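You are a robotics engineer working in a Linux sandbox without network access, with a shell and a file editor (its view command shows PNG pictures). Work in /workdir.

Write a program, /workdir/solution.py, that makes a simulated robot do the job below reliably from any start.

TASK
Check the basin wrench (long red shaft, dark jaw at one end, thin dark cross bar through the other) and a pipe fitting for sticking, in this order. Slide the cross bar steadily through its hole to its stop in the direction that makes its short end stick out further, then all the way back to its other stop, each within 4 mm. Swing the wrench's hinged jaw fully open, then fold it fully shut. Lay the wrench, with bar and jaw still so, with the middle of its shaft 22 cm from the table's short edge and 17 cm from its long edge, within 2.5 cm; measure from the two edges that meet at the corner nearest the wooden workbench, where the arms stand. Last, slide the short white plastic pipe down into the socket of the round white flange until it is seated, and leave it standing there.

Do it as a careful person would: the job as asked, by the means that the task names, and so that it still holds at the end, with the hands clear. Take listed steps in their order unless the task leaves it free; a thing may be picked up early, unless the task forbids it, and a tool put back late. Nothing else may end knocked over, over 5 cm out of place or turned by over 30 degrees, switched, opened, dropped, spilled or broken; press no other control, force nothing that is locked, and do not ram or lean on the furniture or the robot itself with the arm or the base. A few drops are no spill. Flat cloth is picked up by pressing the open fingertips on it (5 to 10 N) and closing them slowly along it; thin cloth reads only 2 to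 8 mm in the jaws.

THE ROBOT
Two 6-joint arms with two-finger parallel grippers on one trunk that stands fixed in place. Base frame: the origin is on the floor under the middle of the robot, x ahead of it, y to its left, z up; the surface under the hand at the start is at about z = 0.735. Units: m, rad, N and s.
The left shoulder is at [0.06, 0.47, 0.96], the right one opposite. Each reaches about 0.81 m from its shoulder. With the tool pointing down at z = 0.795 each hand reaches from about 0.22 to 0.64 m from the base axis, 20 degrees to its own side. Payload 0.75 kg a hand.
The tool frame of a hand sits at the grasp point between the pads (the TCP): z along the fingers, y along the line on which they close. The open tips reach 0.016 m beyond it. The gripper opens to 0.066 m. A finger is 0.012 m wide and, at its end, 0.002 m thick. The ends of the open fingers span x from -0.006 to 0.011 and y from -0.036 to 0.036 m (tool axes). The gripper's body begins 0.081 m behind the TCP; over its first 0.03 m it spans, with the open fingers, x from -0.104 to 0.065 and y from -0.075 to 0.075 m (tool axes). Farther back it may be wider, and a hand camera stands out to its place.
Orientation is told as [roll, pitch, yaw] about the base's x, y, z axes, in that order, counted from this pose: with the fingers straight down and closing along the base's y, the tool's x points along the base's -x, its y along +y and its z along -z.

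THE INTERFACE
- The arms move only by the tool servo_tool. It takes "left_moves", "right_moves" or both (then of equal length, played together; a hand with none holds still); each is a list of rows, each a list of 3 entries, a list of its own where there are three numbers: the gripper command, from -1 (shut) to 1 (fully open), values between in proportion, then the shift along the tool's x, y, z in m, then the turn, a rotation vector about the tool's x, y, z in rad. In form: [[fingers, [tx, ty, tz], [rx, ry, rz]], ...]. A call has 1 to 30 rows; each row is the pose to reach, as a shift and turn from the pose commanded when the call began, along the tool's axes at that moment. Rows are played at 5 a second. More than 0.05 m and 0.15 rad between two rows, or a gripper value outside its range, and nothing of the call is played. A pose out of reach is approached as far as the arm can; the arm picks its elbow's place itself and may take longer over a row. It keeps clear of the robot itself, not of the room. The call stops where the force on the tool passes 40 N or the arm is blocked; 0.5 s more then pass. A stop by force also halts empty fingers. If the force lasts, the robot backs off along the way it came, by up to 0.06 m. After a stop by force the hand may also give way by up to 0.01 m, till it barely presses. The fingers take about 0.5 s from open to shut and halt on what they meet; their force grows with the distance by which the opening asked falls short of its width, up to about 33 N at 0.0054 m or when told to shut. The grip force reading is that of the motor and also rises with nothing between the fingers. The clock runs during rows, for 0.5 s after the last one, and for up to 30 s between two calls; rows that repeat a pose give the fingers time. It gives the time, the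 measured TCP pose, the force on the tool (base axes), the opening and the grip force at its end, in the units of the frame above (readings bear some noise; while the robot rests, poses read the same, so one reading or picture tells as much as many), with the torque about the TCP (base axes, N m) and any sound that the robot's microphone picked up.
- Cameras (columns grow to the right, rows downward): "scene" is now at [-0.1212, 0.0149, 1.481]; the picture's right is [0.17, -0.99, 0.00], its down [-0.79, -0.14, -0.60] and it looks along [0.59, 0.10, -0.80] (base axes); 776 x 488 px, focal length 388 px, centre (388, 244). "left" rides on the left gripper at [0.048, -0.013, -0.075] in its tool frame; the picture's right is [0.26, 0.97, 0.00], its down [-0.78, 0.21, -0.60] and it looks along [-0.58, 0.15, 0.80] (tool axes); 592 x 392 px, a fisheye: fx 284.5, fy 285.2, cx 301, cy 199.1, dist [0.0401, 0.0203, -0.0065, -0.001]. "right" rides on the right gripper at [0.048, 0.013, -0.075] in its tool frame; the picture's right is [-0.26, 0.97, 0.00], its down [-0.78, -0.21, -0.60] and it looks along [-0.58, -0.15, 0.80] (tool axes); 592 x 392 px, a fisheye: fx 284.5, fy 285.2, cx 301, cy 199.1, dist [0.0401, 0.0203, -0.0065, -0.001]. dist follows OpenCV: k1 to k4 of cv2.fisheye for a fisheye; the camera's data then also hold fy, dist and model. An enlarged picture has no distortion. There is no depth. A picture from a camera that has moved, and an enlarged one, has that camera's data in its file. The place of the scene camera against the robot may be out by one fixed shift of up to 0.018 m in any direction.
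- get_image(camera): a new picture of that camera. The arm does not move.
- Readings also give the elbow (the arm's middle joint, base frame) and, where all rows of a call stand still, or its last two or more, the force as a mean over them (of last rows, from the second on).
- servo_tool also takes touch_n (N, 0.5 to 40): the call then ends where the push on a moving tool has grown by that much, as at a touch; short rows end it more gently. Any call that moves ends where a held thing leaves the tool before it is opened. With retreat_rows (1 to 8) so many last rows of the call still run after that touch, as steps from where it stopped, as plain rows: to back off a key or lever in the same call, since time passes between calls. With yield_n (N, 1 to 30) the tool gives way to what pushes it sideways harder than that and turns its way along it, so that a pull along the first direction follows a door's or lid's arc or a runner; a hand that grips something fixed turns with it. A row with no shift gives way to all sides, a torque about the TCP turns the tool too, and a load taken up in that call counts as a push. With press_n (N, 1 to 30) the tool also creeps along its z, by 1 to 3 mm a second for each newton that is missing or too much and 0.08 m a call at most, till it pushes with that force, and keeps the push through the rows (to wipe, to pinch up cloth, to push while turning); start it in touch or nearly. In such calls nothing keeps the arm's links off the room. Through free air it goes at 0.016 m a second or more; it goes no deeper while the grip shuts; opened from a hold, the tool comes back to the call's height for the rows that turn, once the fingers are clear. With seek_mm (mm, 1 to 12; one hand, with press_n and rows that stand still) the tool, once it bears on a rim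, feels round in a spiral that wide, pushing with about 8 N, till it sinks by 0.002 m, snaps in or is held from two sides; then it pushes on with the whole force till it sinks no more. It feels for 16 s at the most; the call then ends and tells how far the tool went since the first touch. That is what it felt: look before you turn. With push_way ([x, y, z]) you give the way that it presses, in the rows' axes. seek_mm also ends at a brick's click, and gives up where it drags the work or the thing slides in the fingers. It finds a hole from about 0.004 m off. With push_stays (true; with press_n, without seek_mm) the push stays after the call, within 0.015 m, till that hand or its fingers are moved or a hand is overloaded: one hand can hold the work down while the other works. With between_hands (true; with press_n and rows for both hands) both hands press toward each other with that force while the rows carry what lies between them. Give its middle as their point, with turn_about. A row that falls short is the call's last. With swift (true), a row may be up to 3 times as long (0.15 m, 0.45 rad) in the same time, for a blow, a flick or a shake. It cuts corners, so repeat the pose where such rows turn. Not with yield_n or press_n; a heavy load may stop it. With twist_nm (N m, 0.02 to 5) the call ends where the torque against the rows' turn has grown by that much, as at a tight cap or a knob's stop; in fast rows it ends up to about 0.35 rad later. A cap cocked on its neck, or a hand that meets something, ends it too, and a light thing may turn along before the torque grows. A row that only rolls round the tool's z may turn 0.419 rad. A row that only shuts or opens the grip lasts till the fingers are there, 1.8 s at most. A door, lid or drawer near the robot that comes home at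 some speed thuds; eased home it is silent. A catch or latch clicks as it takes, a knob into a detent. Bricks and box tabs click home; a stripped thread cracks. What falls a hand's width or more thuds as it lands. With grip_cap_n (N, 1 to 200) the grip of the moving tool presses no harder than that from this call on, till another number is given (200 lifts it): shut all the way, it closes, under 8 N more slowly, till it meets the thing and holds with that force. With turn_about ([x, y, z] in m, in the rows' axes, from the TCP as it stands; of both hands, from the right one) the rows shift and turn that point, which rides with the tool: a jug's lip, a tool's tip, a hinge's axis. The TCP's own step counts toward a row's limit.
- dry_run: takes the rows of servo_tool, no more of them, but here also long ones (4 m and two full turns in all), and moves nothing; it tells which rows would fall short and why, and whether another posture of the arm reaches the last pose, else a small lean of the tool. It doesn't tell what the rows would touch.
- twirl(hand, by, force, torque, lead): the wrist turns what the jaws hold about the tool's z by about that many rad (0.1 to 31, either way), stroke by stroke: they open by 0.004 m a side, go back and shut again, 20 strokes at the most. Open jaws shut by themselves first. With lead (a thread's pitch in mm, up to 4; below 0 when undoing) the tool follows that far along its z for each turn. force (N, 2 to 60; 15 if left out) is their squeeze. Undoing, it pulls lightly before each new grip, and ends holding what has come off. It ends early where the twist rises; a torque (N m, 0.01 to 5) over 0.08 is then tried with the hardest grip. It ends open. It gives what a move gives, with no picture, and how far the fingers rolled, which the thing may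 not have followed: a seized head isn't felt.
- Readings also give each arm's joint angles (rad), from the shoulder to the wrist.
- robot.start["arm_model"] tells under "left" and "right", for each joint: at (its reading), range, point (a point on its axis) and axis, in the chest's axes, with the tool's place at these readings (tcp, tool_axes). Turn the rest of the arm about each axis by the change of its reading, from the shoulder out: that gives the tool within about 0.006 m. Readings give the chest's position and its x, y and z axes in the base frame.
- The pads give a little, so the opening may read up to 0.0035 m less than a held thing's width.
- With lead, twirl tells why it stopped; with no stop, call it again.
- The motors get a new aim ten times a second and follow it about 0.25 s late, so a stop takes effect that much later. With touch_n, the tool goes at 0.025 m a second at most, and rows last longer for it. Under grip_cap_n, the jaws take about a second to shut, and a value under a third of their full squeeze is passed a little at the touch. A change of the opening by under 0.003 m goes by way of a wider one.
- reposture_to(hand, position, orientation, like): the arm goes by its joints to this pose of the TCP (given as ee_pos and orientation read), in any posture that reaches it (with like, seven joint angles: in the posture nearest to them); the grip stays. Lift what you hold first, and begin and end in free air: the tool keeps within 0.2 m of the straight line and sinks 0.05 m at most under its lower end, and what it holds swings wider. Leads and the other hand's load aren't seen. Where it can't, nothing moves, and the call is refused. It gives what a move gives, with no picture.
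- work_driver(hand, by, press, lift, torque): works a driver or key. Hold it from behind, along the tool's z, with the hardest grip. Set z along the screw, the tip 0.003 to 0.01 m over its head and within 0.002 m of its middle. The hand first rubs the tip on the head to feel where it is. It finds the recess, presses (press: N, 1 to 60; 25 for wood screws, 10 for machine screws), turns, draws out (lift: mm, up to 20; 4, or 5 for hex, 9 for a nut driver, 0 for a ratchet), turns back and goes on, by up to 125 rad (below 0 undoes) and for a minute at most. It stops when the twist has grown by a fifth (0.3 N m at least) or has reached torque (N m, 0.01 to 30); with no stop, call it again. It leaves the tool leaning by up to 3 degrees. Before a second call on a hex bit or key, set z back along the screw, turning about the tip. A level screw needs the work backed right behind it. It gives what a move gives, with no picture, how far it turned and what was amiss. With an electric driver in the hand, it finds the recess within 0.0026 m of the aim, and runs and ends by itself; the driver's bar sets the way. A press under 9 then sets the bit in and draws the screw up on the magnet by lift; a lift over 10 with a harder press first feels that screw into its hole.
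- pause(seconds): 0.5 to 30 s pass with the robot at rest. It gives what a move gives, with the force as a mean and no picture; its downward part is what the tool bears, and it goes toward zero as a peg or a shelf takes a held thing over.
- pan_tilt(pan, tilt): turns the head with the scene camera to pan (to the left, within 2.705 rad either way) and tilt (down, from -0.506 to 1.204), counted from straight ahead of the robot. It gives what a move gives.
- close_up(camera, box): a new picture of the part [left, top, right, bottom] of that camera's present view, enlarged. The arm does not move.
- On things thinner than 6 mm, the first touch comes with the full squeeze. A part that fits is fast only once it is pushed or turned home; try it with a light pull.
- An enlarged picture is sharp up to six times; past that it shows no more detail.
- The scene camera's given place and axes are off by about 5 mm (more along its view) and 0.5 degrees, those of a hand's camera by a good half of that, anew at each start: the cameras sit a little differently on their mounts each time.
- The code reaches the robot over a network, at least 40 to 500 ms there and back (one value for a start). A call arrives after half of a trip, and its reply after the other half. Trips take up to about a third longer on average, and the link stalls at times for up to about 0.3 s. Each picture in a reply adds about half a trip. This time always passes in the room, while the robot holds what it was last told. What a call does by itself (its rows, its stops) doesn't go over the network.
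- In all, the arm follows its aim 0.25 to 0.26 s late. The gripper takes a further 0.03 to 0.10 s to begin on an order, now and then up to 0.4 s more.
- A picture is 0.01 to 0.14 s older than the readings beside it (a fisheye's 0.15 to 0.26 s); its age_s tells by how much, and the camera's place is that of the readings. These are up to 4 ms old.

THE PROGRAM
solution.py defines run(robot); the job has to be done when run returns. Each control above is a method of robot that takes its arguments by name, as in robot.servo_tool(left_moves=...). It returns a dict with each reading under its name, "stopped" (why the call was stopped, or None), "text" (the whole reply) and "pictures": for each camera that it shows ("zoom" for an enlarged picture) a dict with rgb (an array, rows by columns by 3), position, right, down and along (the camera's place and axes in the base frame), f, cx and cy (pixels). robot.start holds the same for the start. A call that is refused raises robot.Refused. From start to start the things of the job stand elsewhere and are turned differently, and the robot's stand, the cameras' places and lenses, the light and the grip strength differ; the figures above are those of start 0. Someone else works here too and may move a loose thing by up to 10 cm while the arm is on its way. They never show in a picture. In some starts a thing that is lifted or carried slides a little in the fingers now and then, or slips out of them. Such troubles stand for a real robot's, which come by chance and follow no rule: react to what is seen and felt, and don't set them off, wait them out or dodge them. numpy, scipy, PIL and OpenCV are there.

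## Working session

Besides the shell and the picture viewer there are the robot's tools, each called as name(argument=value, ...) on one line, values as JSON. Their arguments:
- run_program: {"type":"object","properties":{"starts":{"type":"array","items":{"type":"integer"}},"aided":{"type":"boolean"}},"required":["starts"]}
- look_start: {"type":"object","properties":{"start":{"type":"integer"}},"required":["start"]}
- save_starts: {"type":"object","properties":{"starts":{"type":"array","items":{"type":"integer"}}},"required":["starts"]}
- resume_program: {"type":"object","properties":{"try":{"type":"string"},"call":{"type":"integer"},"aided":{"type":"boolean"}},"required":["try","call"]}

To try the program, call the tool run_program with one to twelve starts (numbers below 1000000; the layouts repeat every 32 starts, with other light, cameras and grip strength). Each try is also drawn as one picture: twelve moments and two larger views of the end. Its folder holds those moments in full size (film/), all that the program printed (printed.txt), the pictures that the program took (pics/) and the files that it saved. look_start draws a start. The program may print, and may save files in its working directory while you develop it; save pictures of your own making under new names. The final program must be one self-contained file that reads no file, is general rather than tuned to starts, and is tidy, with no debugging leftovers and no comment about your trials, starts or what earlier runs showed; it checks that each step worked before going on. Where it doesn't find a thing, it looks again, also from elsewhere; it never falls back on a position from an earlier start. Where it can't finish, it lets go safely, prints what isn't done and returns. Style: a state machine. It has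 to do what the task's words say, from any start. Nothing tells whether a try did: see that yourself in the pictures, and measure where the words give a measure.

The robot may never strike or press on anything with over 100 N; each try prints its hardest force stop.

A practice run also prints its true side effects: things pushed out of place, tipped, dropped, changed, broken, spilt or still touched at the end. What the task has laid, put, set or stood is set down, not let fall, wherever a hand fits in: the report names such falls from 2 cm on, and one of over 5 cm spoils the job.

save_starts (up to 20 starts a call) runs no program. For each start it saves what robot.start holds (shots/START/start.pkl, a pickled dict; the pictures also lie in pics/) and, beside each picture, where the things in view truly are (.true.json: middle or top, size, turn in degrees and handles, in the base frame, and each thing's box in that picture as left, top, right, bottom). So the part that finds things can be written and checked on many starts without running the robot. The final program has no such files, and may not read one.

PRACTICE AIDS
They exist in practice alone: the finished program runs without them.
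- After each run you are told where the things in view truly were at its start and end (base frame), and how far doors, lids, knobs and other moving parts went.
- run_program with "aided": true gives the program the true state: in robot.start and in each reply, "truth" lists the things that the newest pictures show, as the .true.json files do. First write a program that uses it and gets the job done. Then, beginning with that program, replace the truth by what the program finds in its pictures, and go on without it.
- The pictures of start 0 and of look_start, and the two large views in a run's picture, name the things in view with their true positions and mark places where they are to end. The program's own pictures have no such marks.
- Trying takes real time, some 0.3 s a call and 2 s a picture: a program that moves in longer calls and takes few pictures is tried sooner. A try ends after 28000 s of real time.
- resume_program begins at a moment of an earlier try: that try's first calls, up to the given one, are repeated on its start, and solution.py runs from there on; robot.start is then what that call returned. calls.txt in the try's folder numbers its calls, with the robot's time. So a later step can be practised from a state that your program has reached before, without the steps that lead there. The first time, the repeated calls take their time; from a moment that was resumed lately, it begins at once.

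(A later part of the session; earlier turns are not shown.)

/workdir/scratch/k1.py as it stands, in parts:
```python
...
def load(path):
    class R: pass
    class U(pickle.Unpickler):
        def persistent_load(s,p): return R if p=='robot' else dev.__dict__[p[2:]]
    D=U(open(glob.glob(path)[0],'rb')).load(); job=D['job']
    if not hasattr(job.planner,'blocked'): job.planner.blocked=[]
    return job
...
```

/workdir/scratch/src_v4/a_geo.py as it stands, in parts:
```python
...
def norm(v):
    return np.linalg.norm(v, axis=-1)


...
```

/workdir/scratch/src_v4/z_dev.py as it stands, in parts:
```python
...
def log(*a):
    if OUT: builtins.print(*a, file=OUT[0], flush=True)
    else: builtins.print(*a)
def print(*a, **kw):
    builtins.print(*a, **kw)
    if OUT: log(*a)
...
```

```bash
cd /workdir; python3 - <<'EOF'
import pickle,sys,numpy as np
R=pickle.load(open('runs/035_start13/log.pkl','rb'))
first={}
for i,r in enumerate(R):
    for k,v in r['truth'].items():
        if 'centre' not in v: continue
        if k not in first: first[k]=v
        elif np.linalg.norm(np.subtract(v['centre'],first[k]['centre']))>0.004 and not any(s in k for s in('wrench jaw','cross bar','basin','pipe stub','flange')):
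            print(i,r['kind'],k,first[k]['centre'],v['centre']); first[k]=v
for k,v in first.items(): print(k,v['centre'],v.get('size'),v.get('yaw'))
EOF
ls runs/035_start13/film | head -30; grep -h "emery" -r shots/*/pics/*.true.json -l | head -3
```

```text
wrench cross bar [0.231, 0.023, 0.744] None None
wrench jaw [0.45, 0.19, 0.746] None None
basin wrench [0.342, 0.094, 0.745] [0.28, 0.02, 0.022] 46.0
white pipe stub [0.438, -0.064, 0.746] [0.11, 0.021, 0.021] -138.0
socket flange [0.438, 0.071, 0.751] [0.09, 0.09, 0.032] 30.0
brad box [0.569, 0.353, 0.746] [0.054, 0.036, 0.022] 108.0
bagged supply tube [0.344, 0.286, 0.745] [0.358, 0.058, 0.02] 43.0
solder spool [0.645, 0.325, 0.756] [0.052, 0.052, 0.042] 5.0
large roller wheel [0.501, 0.14, 0.747] None None
torpedo level [0.647, 0.234, 0.747] [0.221, 0.033, 0.024] 136.0
spline roller [0.59, 0.135, 0.747] [0.191, 0.023, 0.023] -3.0
square key [0.544, -0.14, 0.742] [0.047, 0.011, 0.009] -56.0
rubber stopper [0.539, -0.167, 0.746] [0.029, 0.029, 0.016] 45.0
bagged drain plug [0.73, 0.245, 0.775] [0.072, 0.072, 0.081] -45.0
large screwdriver [0.604, 0.193, 0.748] [0.224, 0.023, 0.027] 153.0
steel coupler [0.569, -0.141, 0.744] [0.022, 0.022, 0.013] 45.0
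rubber washer [0.587, -0.12, 0.74] [0.016, 0.015, 0.005] 45.0
large socket [0.601, -0.108, 0.748] [0.017, 0.017, 0.02] 45.0
midget wrench pouch [0.587, 0.056, 0.738] [0.122, 0.064, 0.006] 44.0
amber screwdriver [0.603, -0.039, 0.751] [0.186, 0.017, 0.02] -134.0
thin wrench [0.66, -0.017, 0.745] [0.159, 0.018, 0.005] 41.0
left tool box latch [0.701, -0.408, 0.924] None None
rubber eraser block [0.517, -0.142, 0.747] [0.031, 0.03, 0.018] 35.0
small roller wheel [0.678, 0.13, 0.747] None None
dark nut [0.552, -0.13, 0.741] [0.014, 0.012, 0.006] 45.0
carpenter pencil [0.569, -0.104, 0.741] [0.065, 0.012, 0.006] 27.0
brass slug [0.565, -0.121, 0.741] [0.013, 0.013, 0.007] 45.0
medium wrench [0.672, -0.023, 0.742] [0.187, 0.025, 0.008] 45.0
half-inch wrench [0.654, -0.006, 0.741] [0.188, 0.023, 0.007] 45.0
small socket [0.673, 0.037, 0.75] [0.016, 0.016, 0.016] 45.0
tote tray [0.696, -0.073, 0.763] [0.46, 0.232, 0.057] 48.0
green cap [0.631, -0.244, 0.744] [0.032, 0.032, 0.012] 45.0
00_0s.png
01_41s.png
02_75s.png
03_105s.png
04_140s.png
05_181s.png
06_213s.png
07_267s.png
08_333s.png
09_417s.png
10_519s.png
11_648s.png
```

View /workdir/runs/035_start13/film.png

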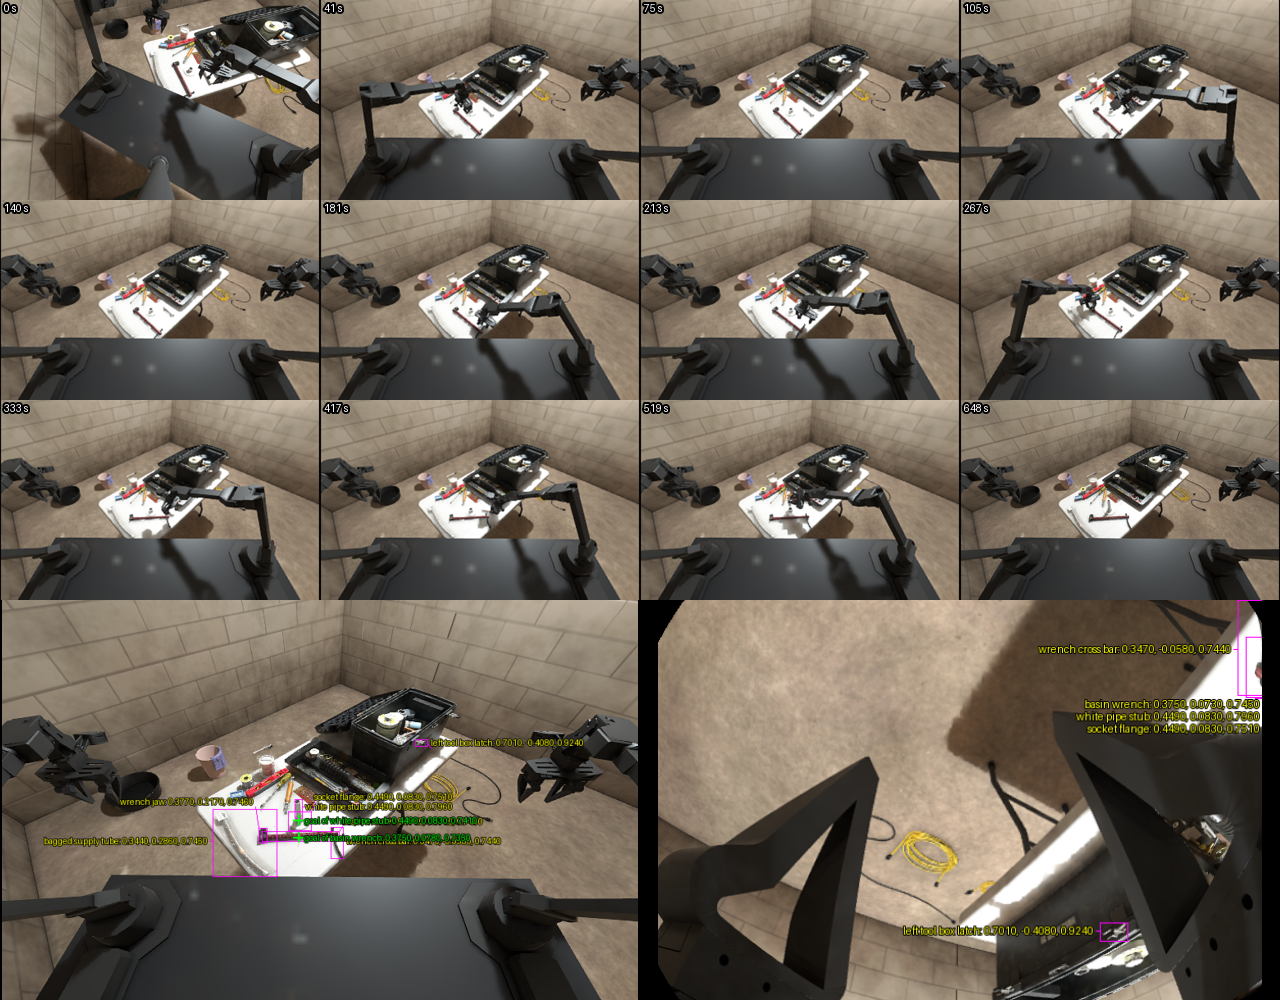

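```bash
cd /workdir; ls; ls runs | tail -20; wc -l src/*.py; cat tools/build.sh
```

```text
__pycache__
pics
runs
scratch
shots
solution.py
src
start0
tools
032_start10
032_start13
032_start16
032_start24
032_start31
032_start37
032_start4
032_start8
033_start24
034_start16
035_start11
035_start12
035_start13
035_start15
035_start17
035_start4
036_start11
037_start11
038_start11
039_start13
  182 src/a_geo.py
  139 src/b_fit.py
  332 src/c_arm.py
  299 src/d_things.py
  144 src/e_bench.py
  244 src/f_plan.py
  512 src/g_job.py
   63 src/z_dev.py
 1915 total
#!/bin/bash
# usage: build.sh [extra.py]   |   build.sh final   |   build.sh resume runs/NNN/ck_x.pkl
cd /workdir
if [ "$1" = final ]; then cat src/[a-y]_*.py | grep -v '# dev$' | sed 's/  # final$//' > solution.py
elif [ "$1" = resume ]; then cat src/[a-z]_*.py | grep -v '# final$' > solution.py
cat >> solution.py <<EOT
def run(robot):
    D = restore(Spy(robot), '/workdir/$2')
    D['job'].run_from(getattr(D['job'], D['name']))
EOT
else cat src/[a-z]_*.py $1 | grep -v '# final$' > solution.py; fi
python3 -m py_compile solution.py
```

```bash
cd /workdir; cat src/g_job.py
```

```text
# ---------------------------------------------------------------- the job

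CALIBRATION_VIEWS = [(0.24, 0, 0, 0), (0.24, 0.9, -0.3, 0), (0.26, 1.2, -0.2, -0.35), (0.22, 0.3, -0.5, 0.3), (0.28, -0.3, 0, -0.3),
                     (0.24, -1.0, -0.2, 0.3), (0.22, -0.8, -0.4, 0), (0.26, 0, -0.6, 0)]
SLACK = {SLIDE: 0.002, ANGLE: np.radians(4)}
BAR_OVERSHOOT, JAW_OVERSHOOT = 0.011, np.radians(4)
BAR_PRESS = 0.008
GOAL_SLACK = 0.016
FLANGE_LEEWAY = 0.04
PIPE_BOX = (120, 0, 480, 340)
FINE_REACHES = (0.004, 0.002, 0.001, 0.0005)
ENTRY_SHORT, ENTRY_STEP, ENTRY_WEAVE, ENTRY_DEPTH = 0.004, 0.002, 0.03, 0.003
TRIES = 7


class Job:
    """A state machine: each state does a piece of work and returns the next state."""

    def __init__(self, robot):
        self.robot = robot
        self.arms = [Arm(robot, side) for side in ('left', 'right')]
        self.bench = Bench(robot)
        self.wrench, self.flange, self.pipe = self.bench.things
        self.planner = Planner(self.bench, [])
        self.steps = {self.slide_bar_out: 'slide the cross bar out to its stop',
                      self.slide_bar_back: 'slide the cross bar back to its other stop',
                      self.swing_jaw: 'swing the jaw open and fold it shut',
                      self.lay_wrench: 'lay the wrench at its place',
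                      self.seat_pipe: 'seat the pipe in the flange'}
        self.done = set()
        self.visits = collections.Counter()
        self.out = list(self.arms)
        self.in_hand = self.held_pipe = self.socket = None
        self.flange_home = None
        self.pipe_may_stand = False

    def run(self):
        self.run_from(self.set_up)  # dev
    def run_from(self, state):  # dev
        state = self.set_up  # final
        while state is not None:
            checkpoint(self, state.__name__)  # dev
            self.visits[state] += 1
            if self.visits[state] > TRIES * (4 if state in (self.survey, self.recover) else 1):
                state = self.give_up
            log('==', state.__name__, report(self.robot))  # dev
            try:
                state = state()
                save_kept()  # dev
            except (Trouble, self.robot.Refused) as trouble:
                print('Trouble:', trouble)
                save_kept()  # dev
                state = self.recover

    def next_step(self):
        return next((step for step in self.steps if step not in self.done), self.check_all)

    def finish(self, step):
        self.done.add(step)
        self.planner.tried.clear()

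    # ------------------------------------------------------------ states

    def set_up(self):
        """Finds the table, the wrench and its goal; each try looks another way."""
        bench = self.bench
        self.park()
        bench.find_table((0.0, 0.3, -0.3)[(self.visits[self.set_up] - 1) % 3])
        tiles = bench.tiles()
        if not bench.find(self.wrench, tiles, bench.middles, 0.25):
            raise Trouble('the wrench is not found')
        bench.find_goal(tiles)
        bench.find(self.flange, tiles, bench.middles, 0.25)
        return self.calibrate

    def calibrate(self):
        """Calibrates the arms that reach the work, and lines them up with the scene camera by the things that both see."""
        bench = self.bench
        for arm in self.arms:
            if arm in self.planner.arms or norm((bench.goal - arm.shoulder)[:2]) > 0.7:
                continue
            marks = [(thing, thing.x) for thing in (self.wrench, self.flange) if bench.confirm(thing)]
            target = (bench.goal + self.wrench.x[:3]) / 2
            poses = [arm.viewpoint(target, *view) for view in CALIBRATION_VIEWS]
            views = [self.look_from(arm, T) for T in poses if T is not None]
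            self.park()
            if len(views) < 6 or not arm.calibrate(views):
                raise Trouble('the %s arm could not be calibrated' % arm.side)
            self.line_up(arm, views, [thing for thing, x in marks if bench.confirm(thing) and norm((thing.x - x)[:2]) < 0.003])
            self.planner.arms.append(arm)
        return self.survey

    def survey(self):
        """Finds where everything lies now."""
        bench = self.bench
        self.park()
        tiles = bench.tiles()
        for thing in bench.things:
            if thing is self.pipe and self.pipe_may_stand and self.pipe_stands():
                continue
            if not bench.confirm(thing) and not (bench.find(thing, tiles, bench.middles, 0.25) and bench.confirm(thing)):
                self.sweep(thing)
        if self.flange_home is None or norm((self.flange.x - self.flange_home)[:2]) > FLANGE_LEEWAY + 0.008:
            self.flange_home = self.flange.x
        bench.map_clutter(tiles)
        return self.next_step()

    def slide_bar_out(self):
        return self.slide_bar(self.slide_bar_out, BAR_TRAVEL, BAR_TRAVEL + BAR_OVERSHOOT)

    def slide_bar_back(self):
        return self.slide_bar(self.slide_bar_back, 0.0, -BAR_OVERSHOOT)

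    def swing_jaw(self):
        """Swings the jaw to its open stop and back in one grip, for it does not stay open by itself."""
        wrench = self.wrench
        plan = self.plan_with_room(lambda x: self.planner.swinging(x, JAW_TRAVEL + JAW_OVERSHOOT))
        arm, T = plan.arm, self.approach(plan)
        self.grasp(plan, T)
        self.in_hand = None
        arm.follow(jaw_stroke(wrench.x, T, JAW_TRAVEL + JAW_OVERSHOOT), free=False)
        log('   stroke', arm.width, report(self.robot))  # dev
        wrench.x[ANGLE] = JAW_TRAVEL
        seen = wrench.track([arm.look()]) or self.bench.confirm(wrench)
        wrench.x[ANGLE] = wrap(yaw_of(arm.pose @ inv(plan.hold)) - wrench.x[3])
        log('   open', seen, np.degrees(wrench.x[ANGLE]).round(1), report(self.robot))  # dev
        opened = seen and self.holds(plan) and abs(wrench.x[ANGLE] - JAW_TRAVEL) < SLACK[ANGLE]
        arm.follow(jaw_stroke(wrench.x, arm.pose, -JAW_OVERSHOOT), free=False)
        log('   stroke', arm.width, report(self.robot))  # dev
        if self.ends_at(plan, ANGLE, 0.0) and opened:
            self.finish(self.swing_jaw)
        return self.next_step()

    def lay_wrench(self):
        """Clears the wrench's place of the pipe and the flange, then carries it there."""
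        planner, wrench, flange, pipe = self.planner, self.wrench, self.flange, self.pipe
        self.plan_with_room(planner.lifting)
        _, berth = planner.berth(self.flange_home)
        if berth is None:
            raise Trouble('the wrench cannot be carried to its place')
        log('berth', round(_, 2), ((berth[:2] - self.bench.goal[:2]) * 1000).round(), np.degrees(berth[3]).round())  # dev
        taken = wrench.discs(berth) + [0, 0, 0, 0.006]
        moves = [(wrench, berth)]
        if disc_gap(flange.discs(top=False), taken) < -0.002:
            options = planner.places(flange, self.flange_home, FLANGE_LEEWAY, 0.004, 0)
            moves.insert(0, (flange, planner.free_place(flange, options, taken, but=(wrench, pipe), margin=0)[1]))
            taken = np.vstack([taken, flange.discs(moves[0][1])])
        if disc_gap(pipe.discs(top=False), taken) < 0.002:
            moves.insert(0, (pipe, self.pipe_place(taken)[1]))
        for thing, target in moves:
            self.carry(thing, target)
        return self.check_wrench

    def check_wrench(self):
        """Makes sure of the wrench's place, and that the bar and the jaw have stayed at their stops."""
        wrench = self.wrench
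        self.park()
        if not self.bench.confirm(wrench):
            raise Trouble('the wrench is not where it was laid')
        lies_right = self.wrench_lies_right()
        for j, step, point in ((SLIDE, self.slide_bar_back, (-0.115, -0.005, 0)), (ANGLE, self.swing_jaw, (0.13, -0.01, 0))):
            if not (wrench.seen[j] and wrench.x[j] < SLACK[j]):
                self.inspect(apply(wrench.pose, point), j)
            if wrench.x[j] > SLACK[j]:
                self.done.discard(step)
        if lies_right and self.next_step() == self.lay_wrench:
            self.finish(self.lay_wrench)
        return self.survey

    def seat_pipe(self):
        """Takes up the pipe, from a better place if need be, and turns it upright by the socket."""
        planner, pipe = self.planner, self.pipe
        plan = planner.seating_cost()(pipe.x)
        if plan.cost > 2.0:
            cost, place = self.pipe_place(np.zeros((0, 4)))
            if cost < plan.cost - 0.5:
                self.carry(pipe, place)
                return self.seat_pipe
        arm = plan.arm
        self.grasp(plan, self.approach(plan))
        _, T = planner.seat(arm, plan.hold)
        self.held_pipe, self.socket = held_frame(inv(plan.hold), T), self.flange.x[:3]
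        arm.go(raised(arm.pose, 0.035), 0.007)
        self.pipe_may_stand = True
        arm.travel(past_socket(T), 0.045, apply(self.held_pipe, Pipe.bodies[0][0][0]))
        return self.find_socket

    def find_socket(self):
        """Looks at the held pipe, and at the socket past it."""
        arm = self.in_hand[0].arm
        arm.go(past_socket(self.hung(arm, PLATE_TOP)), 0.006)
        view = arm.look(PIPE_BOX)
        self.sight_pipe(arm, view)
        fit = self.sight_socket(arm, view)
        if fit.support(0) + fit.support(1) < 1.25:
            raise Trouble('the flange is not where it was')
        self.socket = fit.x
        log('   off', ((self.pipe_end(arm) - self.socket - Z * BOSS_TOP) * 1000).round(1), report(self.robot).split('|', 3)[-1])  # dev
        keep('insert', [view], G=self.held_pipe, tool=arm.pose, socket=self.socket, mount=arm.mount, first=True)  # dev
        return self.enter_socket

    def enter_socket(self):
        """Dips the low edge of the tilted pipe into the socket, and weaves on toward the far wall till the whole end drops in."""
        arm = self.in_hand[0].arm
        for height in (0.015, 0.007, 0.003, 0):
            arm.go(self.hung(arm, BOSS_TOP + height, ENTRY_TILT, ENTRY_SHORT), 0.004, free=height > 0.005)
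        for stage in range(5):
            arm.follow([self.hung(arm, BOSS_TOP - ENTRY_DEPTH - 0.0008 * s, ENTRY_TILT, ENTRY_SHORT - s * ENTRY_STEP)
                        @ frame(turn(Z * ENTRY_WEAVE * np.sin(2 * np.pi * s))) for s in stage + np.linspace(0, 1, 9)], free=False)
            log('   weave', ((self.pipe_end(arm) - self.socket - Z * BOSS_TOP) * 1000).round(1), report(self.robot).split('|', 3)[-1])  # dev
            if self.pipe_end(arm)[2] < self.socket[2] + BOSS_TOP - ENTRY_DEPTH:
                break
        self.socket = np.r_[self.pipe_end(arm)[:2], self.socket[2]]
        return self.push_home

    def push_home(self):
        """Sets the pipe upright, slides it down till it bears on its seat, and lets go."""
        arm = self.in_hand[0].arm
        arm.go(self.hung(arm, BOSS_TOP - 0.01), 0.002, free=False)
        for height, push, slack in ((BOSS_TOP - 0.014, 0, 0.007), (PLATE_TOP, 0.005, 0.005)):
            T = self.hung(arm, height)
            arm.go(raised(T, -push), 0.002, free=False)
            log('   in', (gap(T, arm.pose) * 1000).round(1), report(self.robot))  # dev
            if arm.pose[2, 3] > T[2, 3] + slack:
                arm.go(raised(arm.pose, 0.04), 0.004)
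                return self.find_socket
        view = arm.look(PIPE_BOX)  # dev
        keep('seated', [view], G=self.held_pipe, tool=arm.pose, socket=self.socket, mount=arm.mount, first=False)  # dev
        self.sight_socket(arm, view)  # dev
        self.flange.x = np.r_[self.socket[:2], self.flange.x[2:]]
        self.let_go(arm, 0.045, -arm.pose[:3, 2])
        arm.go(raised(arm.pose, 0.07))
        return self.check_all

    def check_all(self):
        """With the hands clear, makes sure that everything holds."""
        self.park()
        if not self.pipe_stands():
            raise Trouble('the pipe is not seated')
        if not (self.bench.confirm(self.wrench) and self.wrench_lies_right()):
            self.done.discard(self.lay_wrench)
            raise Trouble('the wrench is not at its place')
        print('The job is done.')

    def recover(self):
        self.free_hands()
        if self.bench.goal is None:
            return self.set_up
        return self.survey if self.visits[self.survey] else self.calibrate

    def give_up(self):
        try:
            self.free_hands()
            self.park()
        except (Trouble, self.robot.Refused) as trouble:
            print('Trouble:', trouble)
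        print('Not done:', '; '.join(text for step, text in self.steps.items() if step not in self.done) or 'the last check')

    # ------------------------------------------------------------ looking

    def look_from(self, arm, T):
        self.bring(arm, T)
        return arm.look()

    def line_up(self, arm, views, things):
        """Shifts and turns an arm's frame so that it has these things where the scene camera has them."""
        for thing in things:
            keep('track', views, name=thing.name, x=thing.x, radius=0.06)  # dev
            seen = thing.in_depth(views, 0.06)
            if seen is not None:
                arm.base = flat_frame(*thing.x[:3], thing.x[3] - seen[3]) @ frame(p=-seen[:3])
                log('lined up', arm.side, thing.name, ((thing.x - seen)[:4] * 1000).round(1))  # dev
                return
        raise Trouble('the %s arm could not be lined up with the scene camera' % arm.side)

    def sweep(self, thing):
        """Looks for a thing with the hands' cameras, all over the table within reach, the nearest places first."""
        bench = self.bench
        targets = [bench.goal + (dx, dy, 0) for dx in (-0.17, 0, 0.17) for dy in np.arange(-2, 3) * 0.17]
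        for target in sorted(targets, key=lambda p: norm((p - thing.x[:3])[:2])):
            arm = min(self.planner.arms, key=lambda a: norm(a.shoulder - target))
            T = arm.viewpoint(target, 0.25) if bench.table.inside(target) > -0.03 else None
            if T is not None and bench.find(thing, [self.look_from(arm, T)], [target], 0.14):
                return
        raise Trouble('the %s is not found' % thing.name)

    def inspect(self, point, j):
        """Measures the bar or the jaw from close by."""
        wrench = self.wrench
        options = [(arm.cost([T]) + (arm not in self.out), arm, T) for arm in self.planner.arms for yaw in (0, 0.7, -0.7)
                   for T in [arm.viewpoint(point, 0.19, yaw)] if T is not None]
        for _, arm, T in sorted(options, key=first_of)[:3]:
            if wrench.track([self.look_from(arm, T)]) and wrench.seen[j]:
                return
        raise Trouble('the wrench is unclear')

    def wrench_lies_right(self):
        log('off goal', ((self.wrench.x[:2] - self.bench.goal[:2]) * 1000).round(1))  # dev
        return norm(self.wrench.x[:2] - self.bench.goal[:2]) < GOAL_SLACK

    def pipe_stands(self):
        """Tells, and keeps in mind, whether the scene camera shows the pipe seated."""
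        flange = self.flange
        view = self.bench.look(flange.x, 0.14)
        keep('stands', [view], x=flange.x)  # dev
        self.done.discard(self.seat_pipe)
        for dx, dy in itertools.product((0, -0.006, 0.006), repeat=2):
            fit = Fit([view], STANDING, standing_poses, np.r_[flange.x[:2] + (dx, dy), 0, 0, 0], STANDING_SPREAD, flange.reaches)
            log('   stands', (fit.x * 1000).round(1), [round(float(fit.support(b)), 2) for b in range(3)])  # dev
            if fit.support(0) > 0.5 and fit.support(2) > 0.85 and abs(fit.x[2]) < 0.003:
                self.done.add(self.seat_pipe)
                self.pipe.x = np.r_[fit.x[:2], self.pipe.x[2:]]
                return True
        return False

    # ------------------------------------------------------------ moving

    def bring(self, arm, T):
        """Takes an empty hand to a pose, with the other arm out of the way."""
        self.park(but=arm)
        far = arm not in self.out
        self.out = [arm]
        arm.travel(T, 0.22 if far else 0.14 if self.pipe_may_stand else 0.07)

    def park(self, but=None):
        for arm in [arm for arm in self.out if arm is not but]:
            arm.travel(frame(DOWN, (0.3, np.sign(arm.shoulder[1]) * 0.55, 1.05)), 0.25)
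            self.out.remove(arm)

    def approach(self, plan):
        """Hovers over a grip till the hand's camera shows that the thing lies still under it. Gives the grip's pose."""
        if plan.arm is None:
            raise Trouble('no hand can take a grip that is needed')
        arm, thing = plan.arm, plan.thing
        T = thing.poses(thing.x)[plan.part] @ plan.hold
        log('plan', thing.name, plan.part, round(plan.cost, 2), arm.side, np.degrees(arm.joint_path([T])[0]).round())  # dev
        self.planner.tried.append((arm, T))
        for _ in range(5):
            if not thing.track([self.look_from(arm, raised(T, HOVER))]):
                thing.misses.append(thing.x)
                raise Trouble('the %s is not where it was' % thing.name)
            last, T = T, thing.poses(thing.x)[plan.part] @ plan.hold
            if norm(gap(last, T)[:3]) < 0.005:
                return T
        raise Trouble('the %s does not lie still' % thing.name)

    def grasp(self, plan, T):
        arm = plan.arm
        arm.grip(plan.grip.opening)
        arm.go(raised(T, 0.03))
        for height in (0.02, 0.01, 0):
            arm.go(raised(T, height), 0.005, free=height > 0)
            if arm.pose[2, 3] - T[2, 3] > height + 0.003:
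                arm.go(raised(T, height - 0.001), free=False)
            log('   down', (gap(raised(T, height), arm.pose) * 1000).round(1))  # dev
            if arm.pose[2, 3] - T[2, 3] > height + 0.0045:
                raise Trouble('the fingers came down on something')
        arm.grip(0)
        log('   held', arm.width, (gap(T, arm.pose) * 1000).round(1), report(self.robot))  # dev
        if not self.holds(plan):
            raise Trouble('the fingers missed the %s' % plan.thing.name)
        self.in_hand = plan, T

    def let_go(self, arm, opening, way=Z):
        arm.relax()
        arm.grip(opening)
        self.in_hand = None
        arm.go(shifted(arm.pose, way * HOVER), 0.012)
        arm.grip(OPEN)

    def holds(self, plan):
        return abs(plan.arm.width - plan.grip.width) < 0.004

    def slide_bar(self, step, stop, beyond):
        """Slides the bar against a stop in one even stroke, pressing it down lightly so that the wrench stays put."""
        wrench = self.wrench
        plan = self.plan_with_room(lambda x: self.planner.sliding(x, beyond))
        T = self.approach(plan)
        self.grasp(plan, T)
        self.in_hand = None
        pressed = raised(T, plan.arm.pose[2, 3] - T[2, 3] - BAR_PRESS)
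        plan.arm.follow([pressed] * 2 + bar_stroke(wrench.x, pressed, beyond), free=False)
        log('   stroke', (gap(bar_stroke(wrench.x, T, beyond)[-1], plan.arm.pose) * 1000).round(1), plan.arm.width, report(self.robot))  # dev
        if self.ends_at(plan, SLIDE, stop):
            self.finish(step)
        return self.next_step()

    def ends_at(self, plan, j, stop):
        """Lets go of the bar or the jaw, and tells whether it is seen at this stop."""
        wrench, point = self.wrench, plan.arm.pose[:3, 3]
        wrench.x[j] = stop
        self.let_go(plan.arm, plan.grip.opening)
        if not (wrench.track([plan.arm.look()]) and wrench.seen[j]):
            self.inspect(point, j)
        return abs(wrench.x[j] - stop) < SLACK[j]

    def plan_with_room(self, plan_at):
        """The plan for some work on the wrench. Where that is cramped, it is first carried to a better place, well off its goal."""
        wrench, planner = self.wrench, self.planner
        plan = plan_at(wrench.x)
        if plan.cost > 1.8:
            options = [x for x in planner.places(wrench, wrench.x, 0.2, 0.02, 0.7) if norm(x[:2] - self.bench.goal[:2]) > 0.045]
            cost, place = planner.free_place(wrench, options, np.zeros((0, 4)), lambda x: plan_at(x).cost,
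                                             lambda x: 0.4 * planner.swinging(x, JAW_TRAVEL).cost, lambda x: 0.3 * planner.lifting(x).cost)
            log('room', round(plan.cost, 2), round(cost, 2), place)  # dev
            if cost < plan.cost - 0.2:
                self.carry(wrench, place)
                return plan_at(wrench.x)
        return plan

    def pipe_place(self, avoid):
        seating = self.planner.seating_cost()
        options = self.planner.places(self.pipe, self.pipe.x, 0.26, 0.02, 1.5)
        return self.planner.free_place(self.pipe, options, avoid, lambda x: seating(x).cost)

    def carry(self, thing, target):
        """Carries a thing low over the table and sets it down."""
        if target is None:
            raise Trouble('there is no place for the %s' % thing.name)
        plan = self.planner.carrying(thing, target)
        arm, T = plan.arm, self.approach(plan)
        _, lift = self.planner.passage(thing, target, self.planner.passages(thing, target), arm, T)
        self.grasp(plan, T)
        T = raised(T, arm.pose[2, 3] - T[2, 3])
        way = carried(thing, target, T, 0.01 if lift else 0.004, 0.05)
        E = way[-1]
        if lift:
            arm.weight = thing.weight
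            arm.go(raised(T, LOW_LIFT), 0.005)
            log('   lifted', lift, (gap(raised(T, LOW_LIFT), arm.pose) * 1000).round(1), report(self.robot))  # dev
            if arm.pose[2, 3] < T[2, 3] + LOW_LIFT / 2:
                arm.strength = arm.moment(arm.q + arm.zero, thing.weight) - 0.4
                raise Trouble('the %s is too heavy at this reach' % thing.name)
            arm.go(raised(T, lift), 0.006)
        arm.follow([raised(P, lift) for P in way], free=lift > 0)
        log('   carried', (gap(raised(E, lift), arm.pose) * 1000).round(1), arm.width, report(self.robot))  # dev
        if norm(gap(raised(E, lift), arm.pose)[:2]) > 0.012 or not self.holds(plan):
            self.planner.blocked.append((thing, lift))
            raise Trouble('the %s caught on something' % thing.name)
        self.in_hand = plan, E
        arm.go(raised(E, min(lift, 0.007)), 0.004, free=lift > 0)
        arm.go(raised(E, -0.002), 0.0025, free=False)
        log('   set', (gap(E, arm.pose) * 1000).round(1), report(self.robot))  # dev
        self.let_go(arm, plan.grip.opening)
        thing.x = np.r_[target[:4], thing.x[4:]]
        if not thing.track([arm.look()]):
            raise Trouble('the %s is not where it was set down' % thing.name)

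    def pipe_end(self, arm):
        return apply(arm.pose @ self.held_pipe, X * PIPE_LENGTH / 2)

    def hung(self, arm, height, tilt=0.0, short=0.0):
        """The tool's pose at which the held pipe's lower end is at this height over the flange's origin.
        The pipe may lean away from the hand, and its end fall short of the middle."""
        T, ahead = arm.pose, heading(arm.pose)
        T = frame(turn(np.cross(Z, ahead) * tilt) @ turn(np.cross((T @ self.held_pipe)[:3, 0], -Z)) @ T[:3, :3], T[:3, 3])
        return shifted(T, self.socket + Z * height - ahead * short - apply(T @ self.held_pipe, X * PIPE_LENGTH / 2))

    def sight_pipe(self, arm, view):
        """Corrects the pipe's pose in the tool's frame. The pads centre it, but it may have slid or tipped between them."""
        view = copy.copy(view)
        view.pose, view.features = arm.mount, edge_features(view.rgb, 0.5)

        def poses(x):
            return [self.held_pipe @ frame(turn([0, x[3], x[4]]), x[:3])]

        def fit(along, tilt, play):
            return Fit([view], Pipe.bodies, poses, [along, 0, 0, tilt, 0], [0.003, 0.0006, 0.002, play, 0.01], FINE_REACHES[1:])

        firm = [fit(along, 0, 0) for along in np.arange(-7, 8) * 0.002]
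        tipped = [fit(along, tilt, 0.03) for along in np.arange(-4, 5) * 0.003 for tilt in (0.05, -0.05, 0.15, -0.15, 0.25, -0.25)]
        best = max(firm + tipped, key=lambda f: f.support() - 0.4 * abs(f.x[3]) - 3 * abs(f.x[0]))
        log('   pipe', (best.x * 1000).round(1), round(float(best.support()), 2))  # dev
        if best.support() < 0.55 or not self.holds(self.in_hand[0]):
            raise Trouble('the pipe is not in the fingers as it should be')
        self.held_pipe = poses(best.x * [1, 0, 1, 1, 0])[0]

    def sight_socket(self, arm, view):
        """The best fit of the flange, as this hand sees it past the pipe."""
        flange, pipe_pose = self.flange, view.pose @ inv(arm.mount) @ self.held_pipe
        fit = max((Fit([view], flange.bodies + [Pipe.bodies[0][:1]], lambda x: flange.poses(np.r_[x, 0]) + [pipe_pose],
                       self.socket + (dx, dy, 0), (0.005, 0.005, 0.002), FINE_REACHES)
                   for dx, dy in itertools.product(np.arange(-2, 3) * 0.005, repeat=2)), key=lambda f: f.support(0) + f.support(1))
        log('   socket', ((fit.x - self.socket) * 1000).round(1), [round(float(fit.support(b)), 2) for b in range(2)])  # dev
        return fit

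    def free_hands(self):
        """Sets down what a hand holds, opens the fingers and lifts them clear."""
        held, self.in_hand = self.in_hand, None
        if held is not None and held[0].arm.width > held[0].grip.width - 0.004:
            plan, T = held
            arm = plan.arm
            load = apply(inv(plan.hold), np.vstack([part[0] for part in plan.thing.bodies[0]]))
            if (arm.pose @ inv(plan.hold))[2, 2] < 0.8:
                arm.go(raised(arm.pose, 0.04), 0.005)
                arm.travel(raised(T, 0.03), 0.045, load)
            arm.go(raised(T, max(0.0, arm.pose[2, 3] - T[2, 3])), 0.01)
            arm.go(T, 0.003, free=False)
        for arm in self.out:
            if arm.fingers < 1:
                self.let_go(arm, max(arm.width + 0.015, 0.03))


def held_frame(G, T):
    """The held pipe's pose in the tool's frame, with +x toward the end that is down at the tool's pose T, and y along the tool's."""
    axis = G[:3, 0] * -np.sign((T @ G)[2, 0])
    return frame(np.array([axis, Y, np.cross(axis, Y)]).T, G[:3, 3])


def run(robot):
    robot = Spy(robot)  # dev
    Job(robot).run()
```

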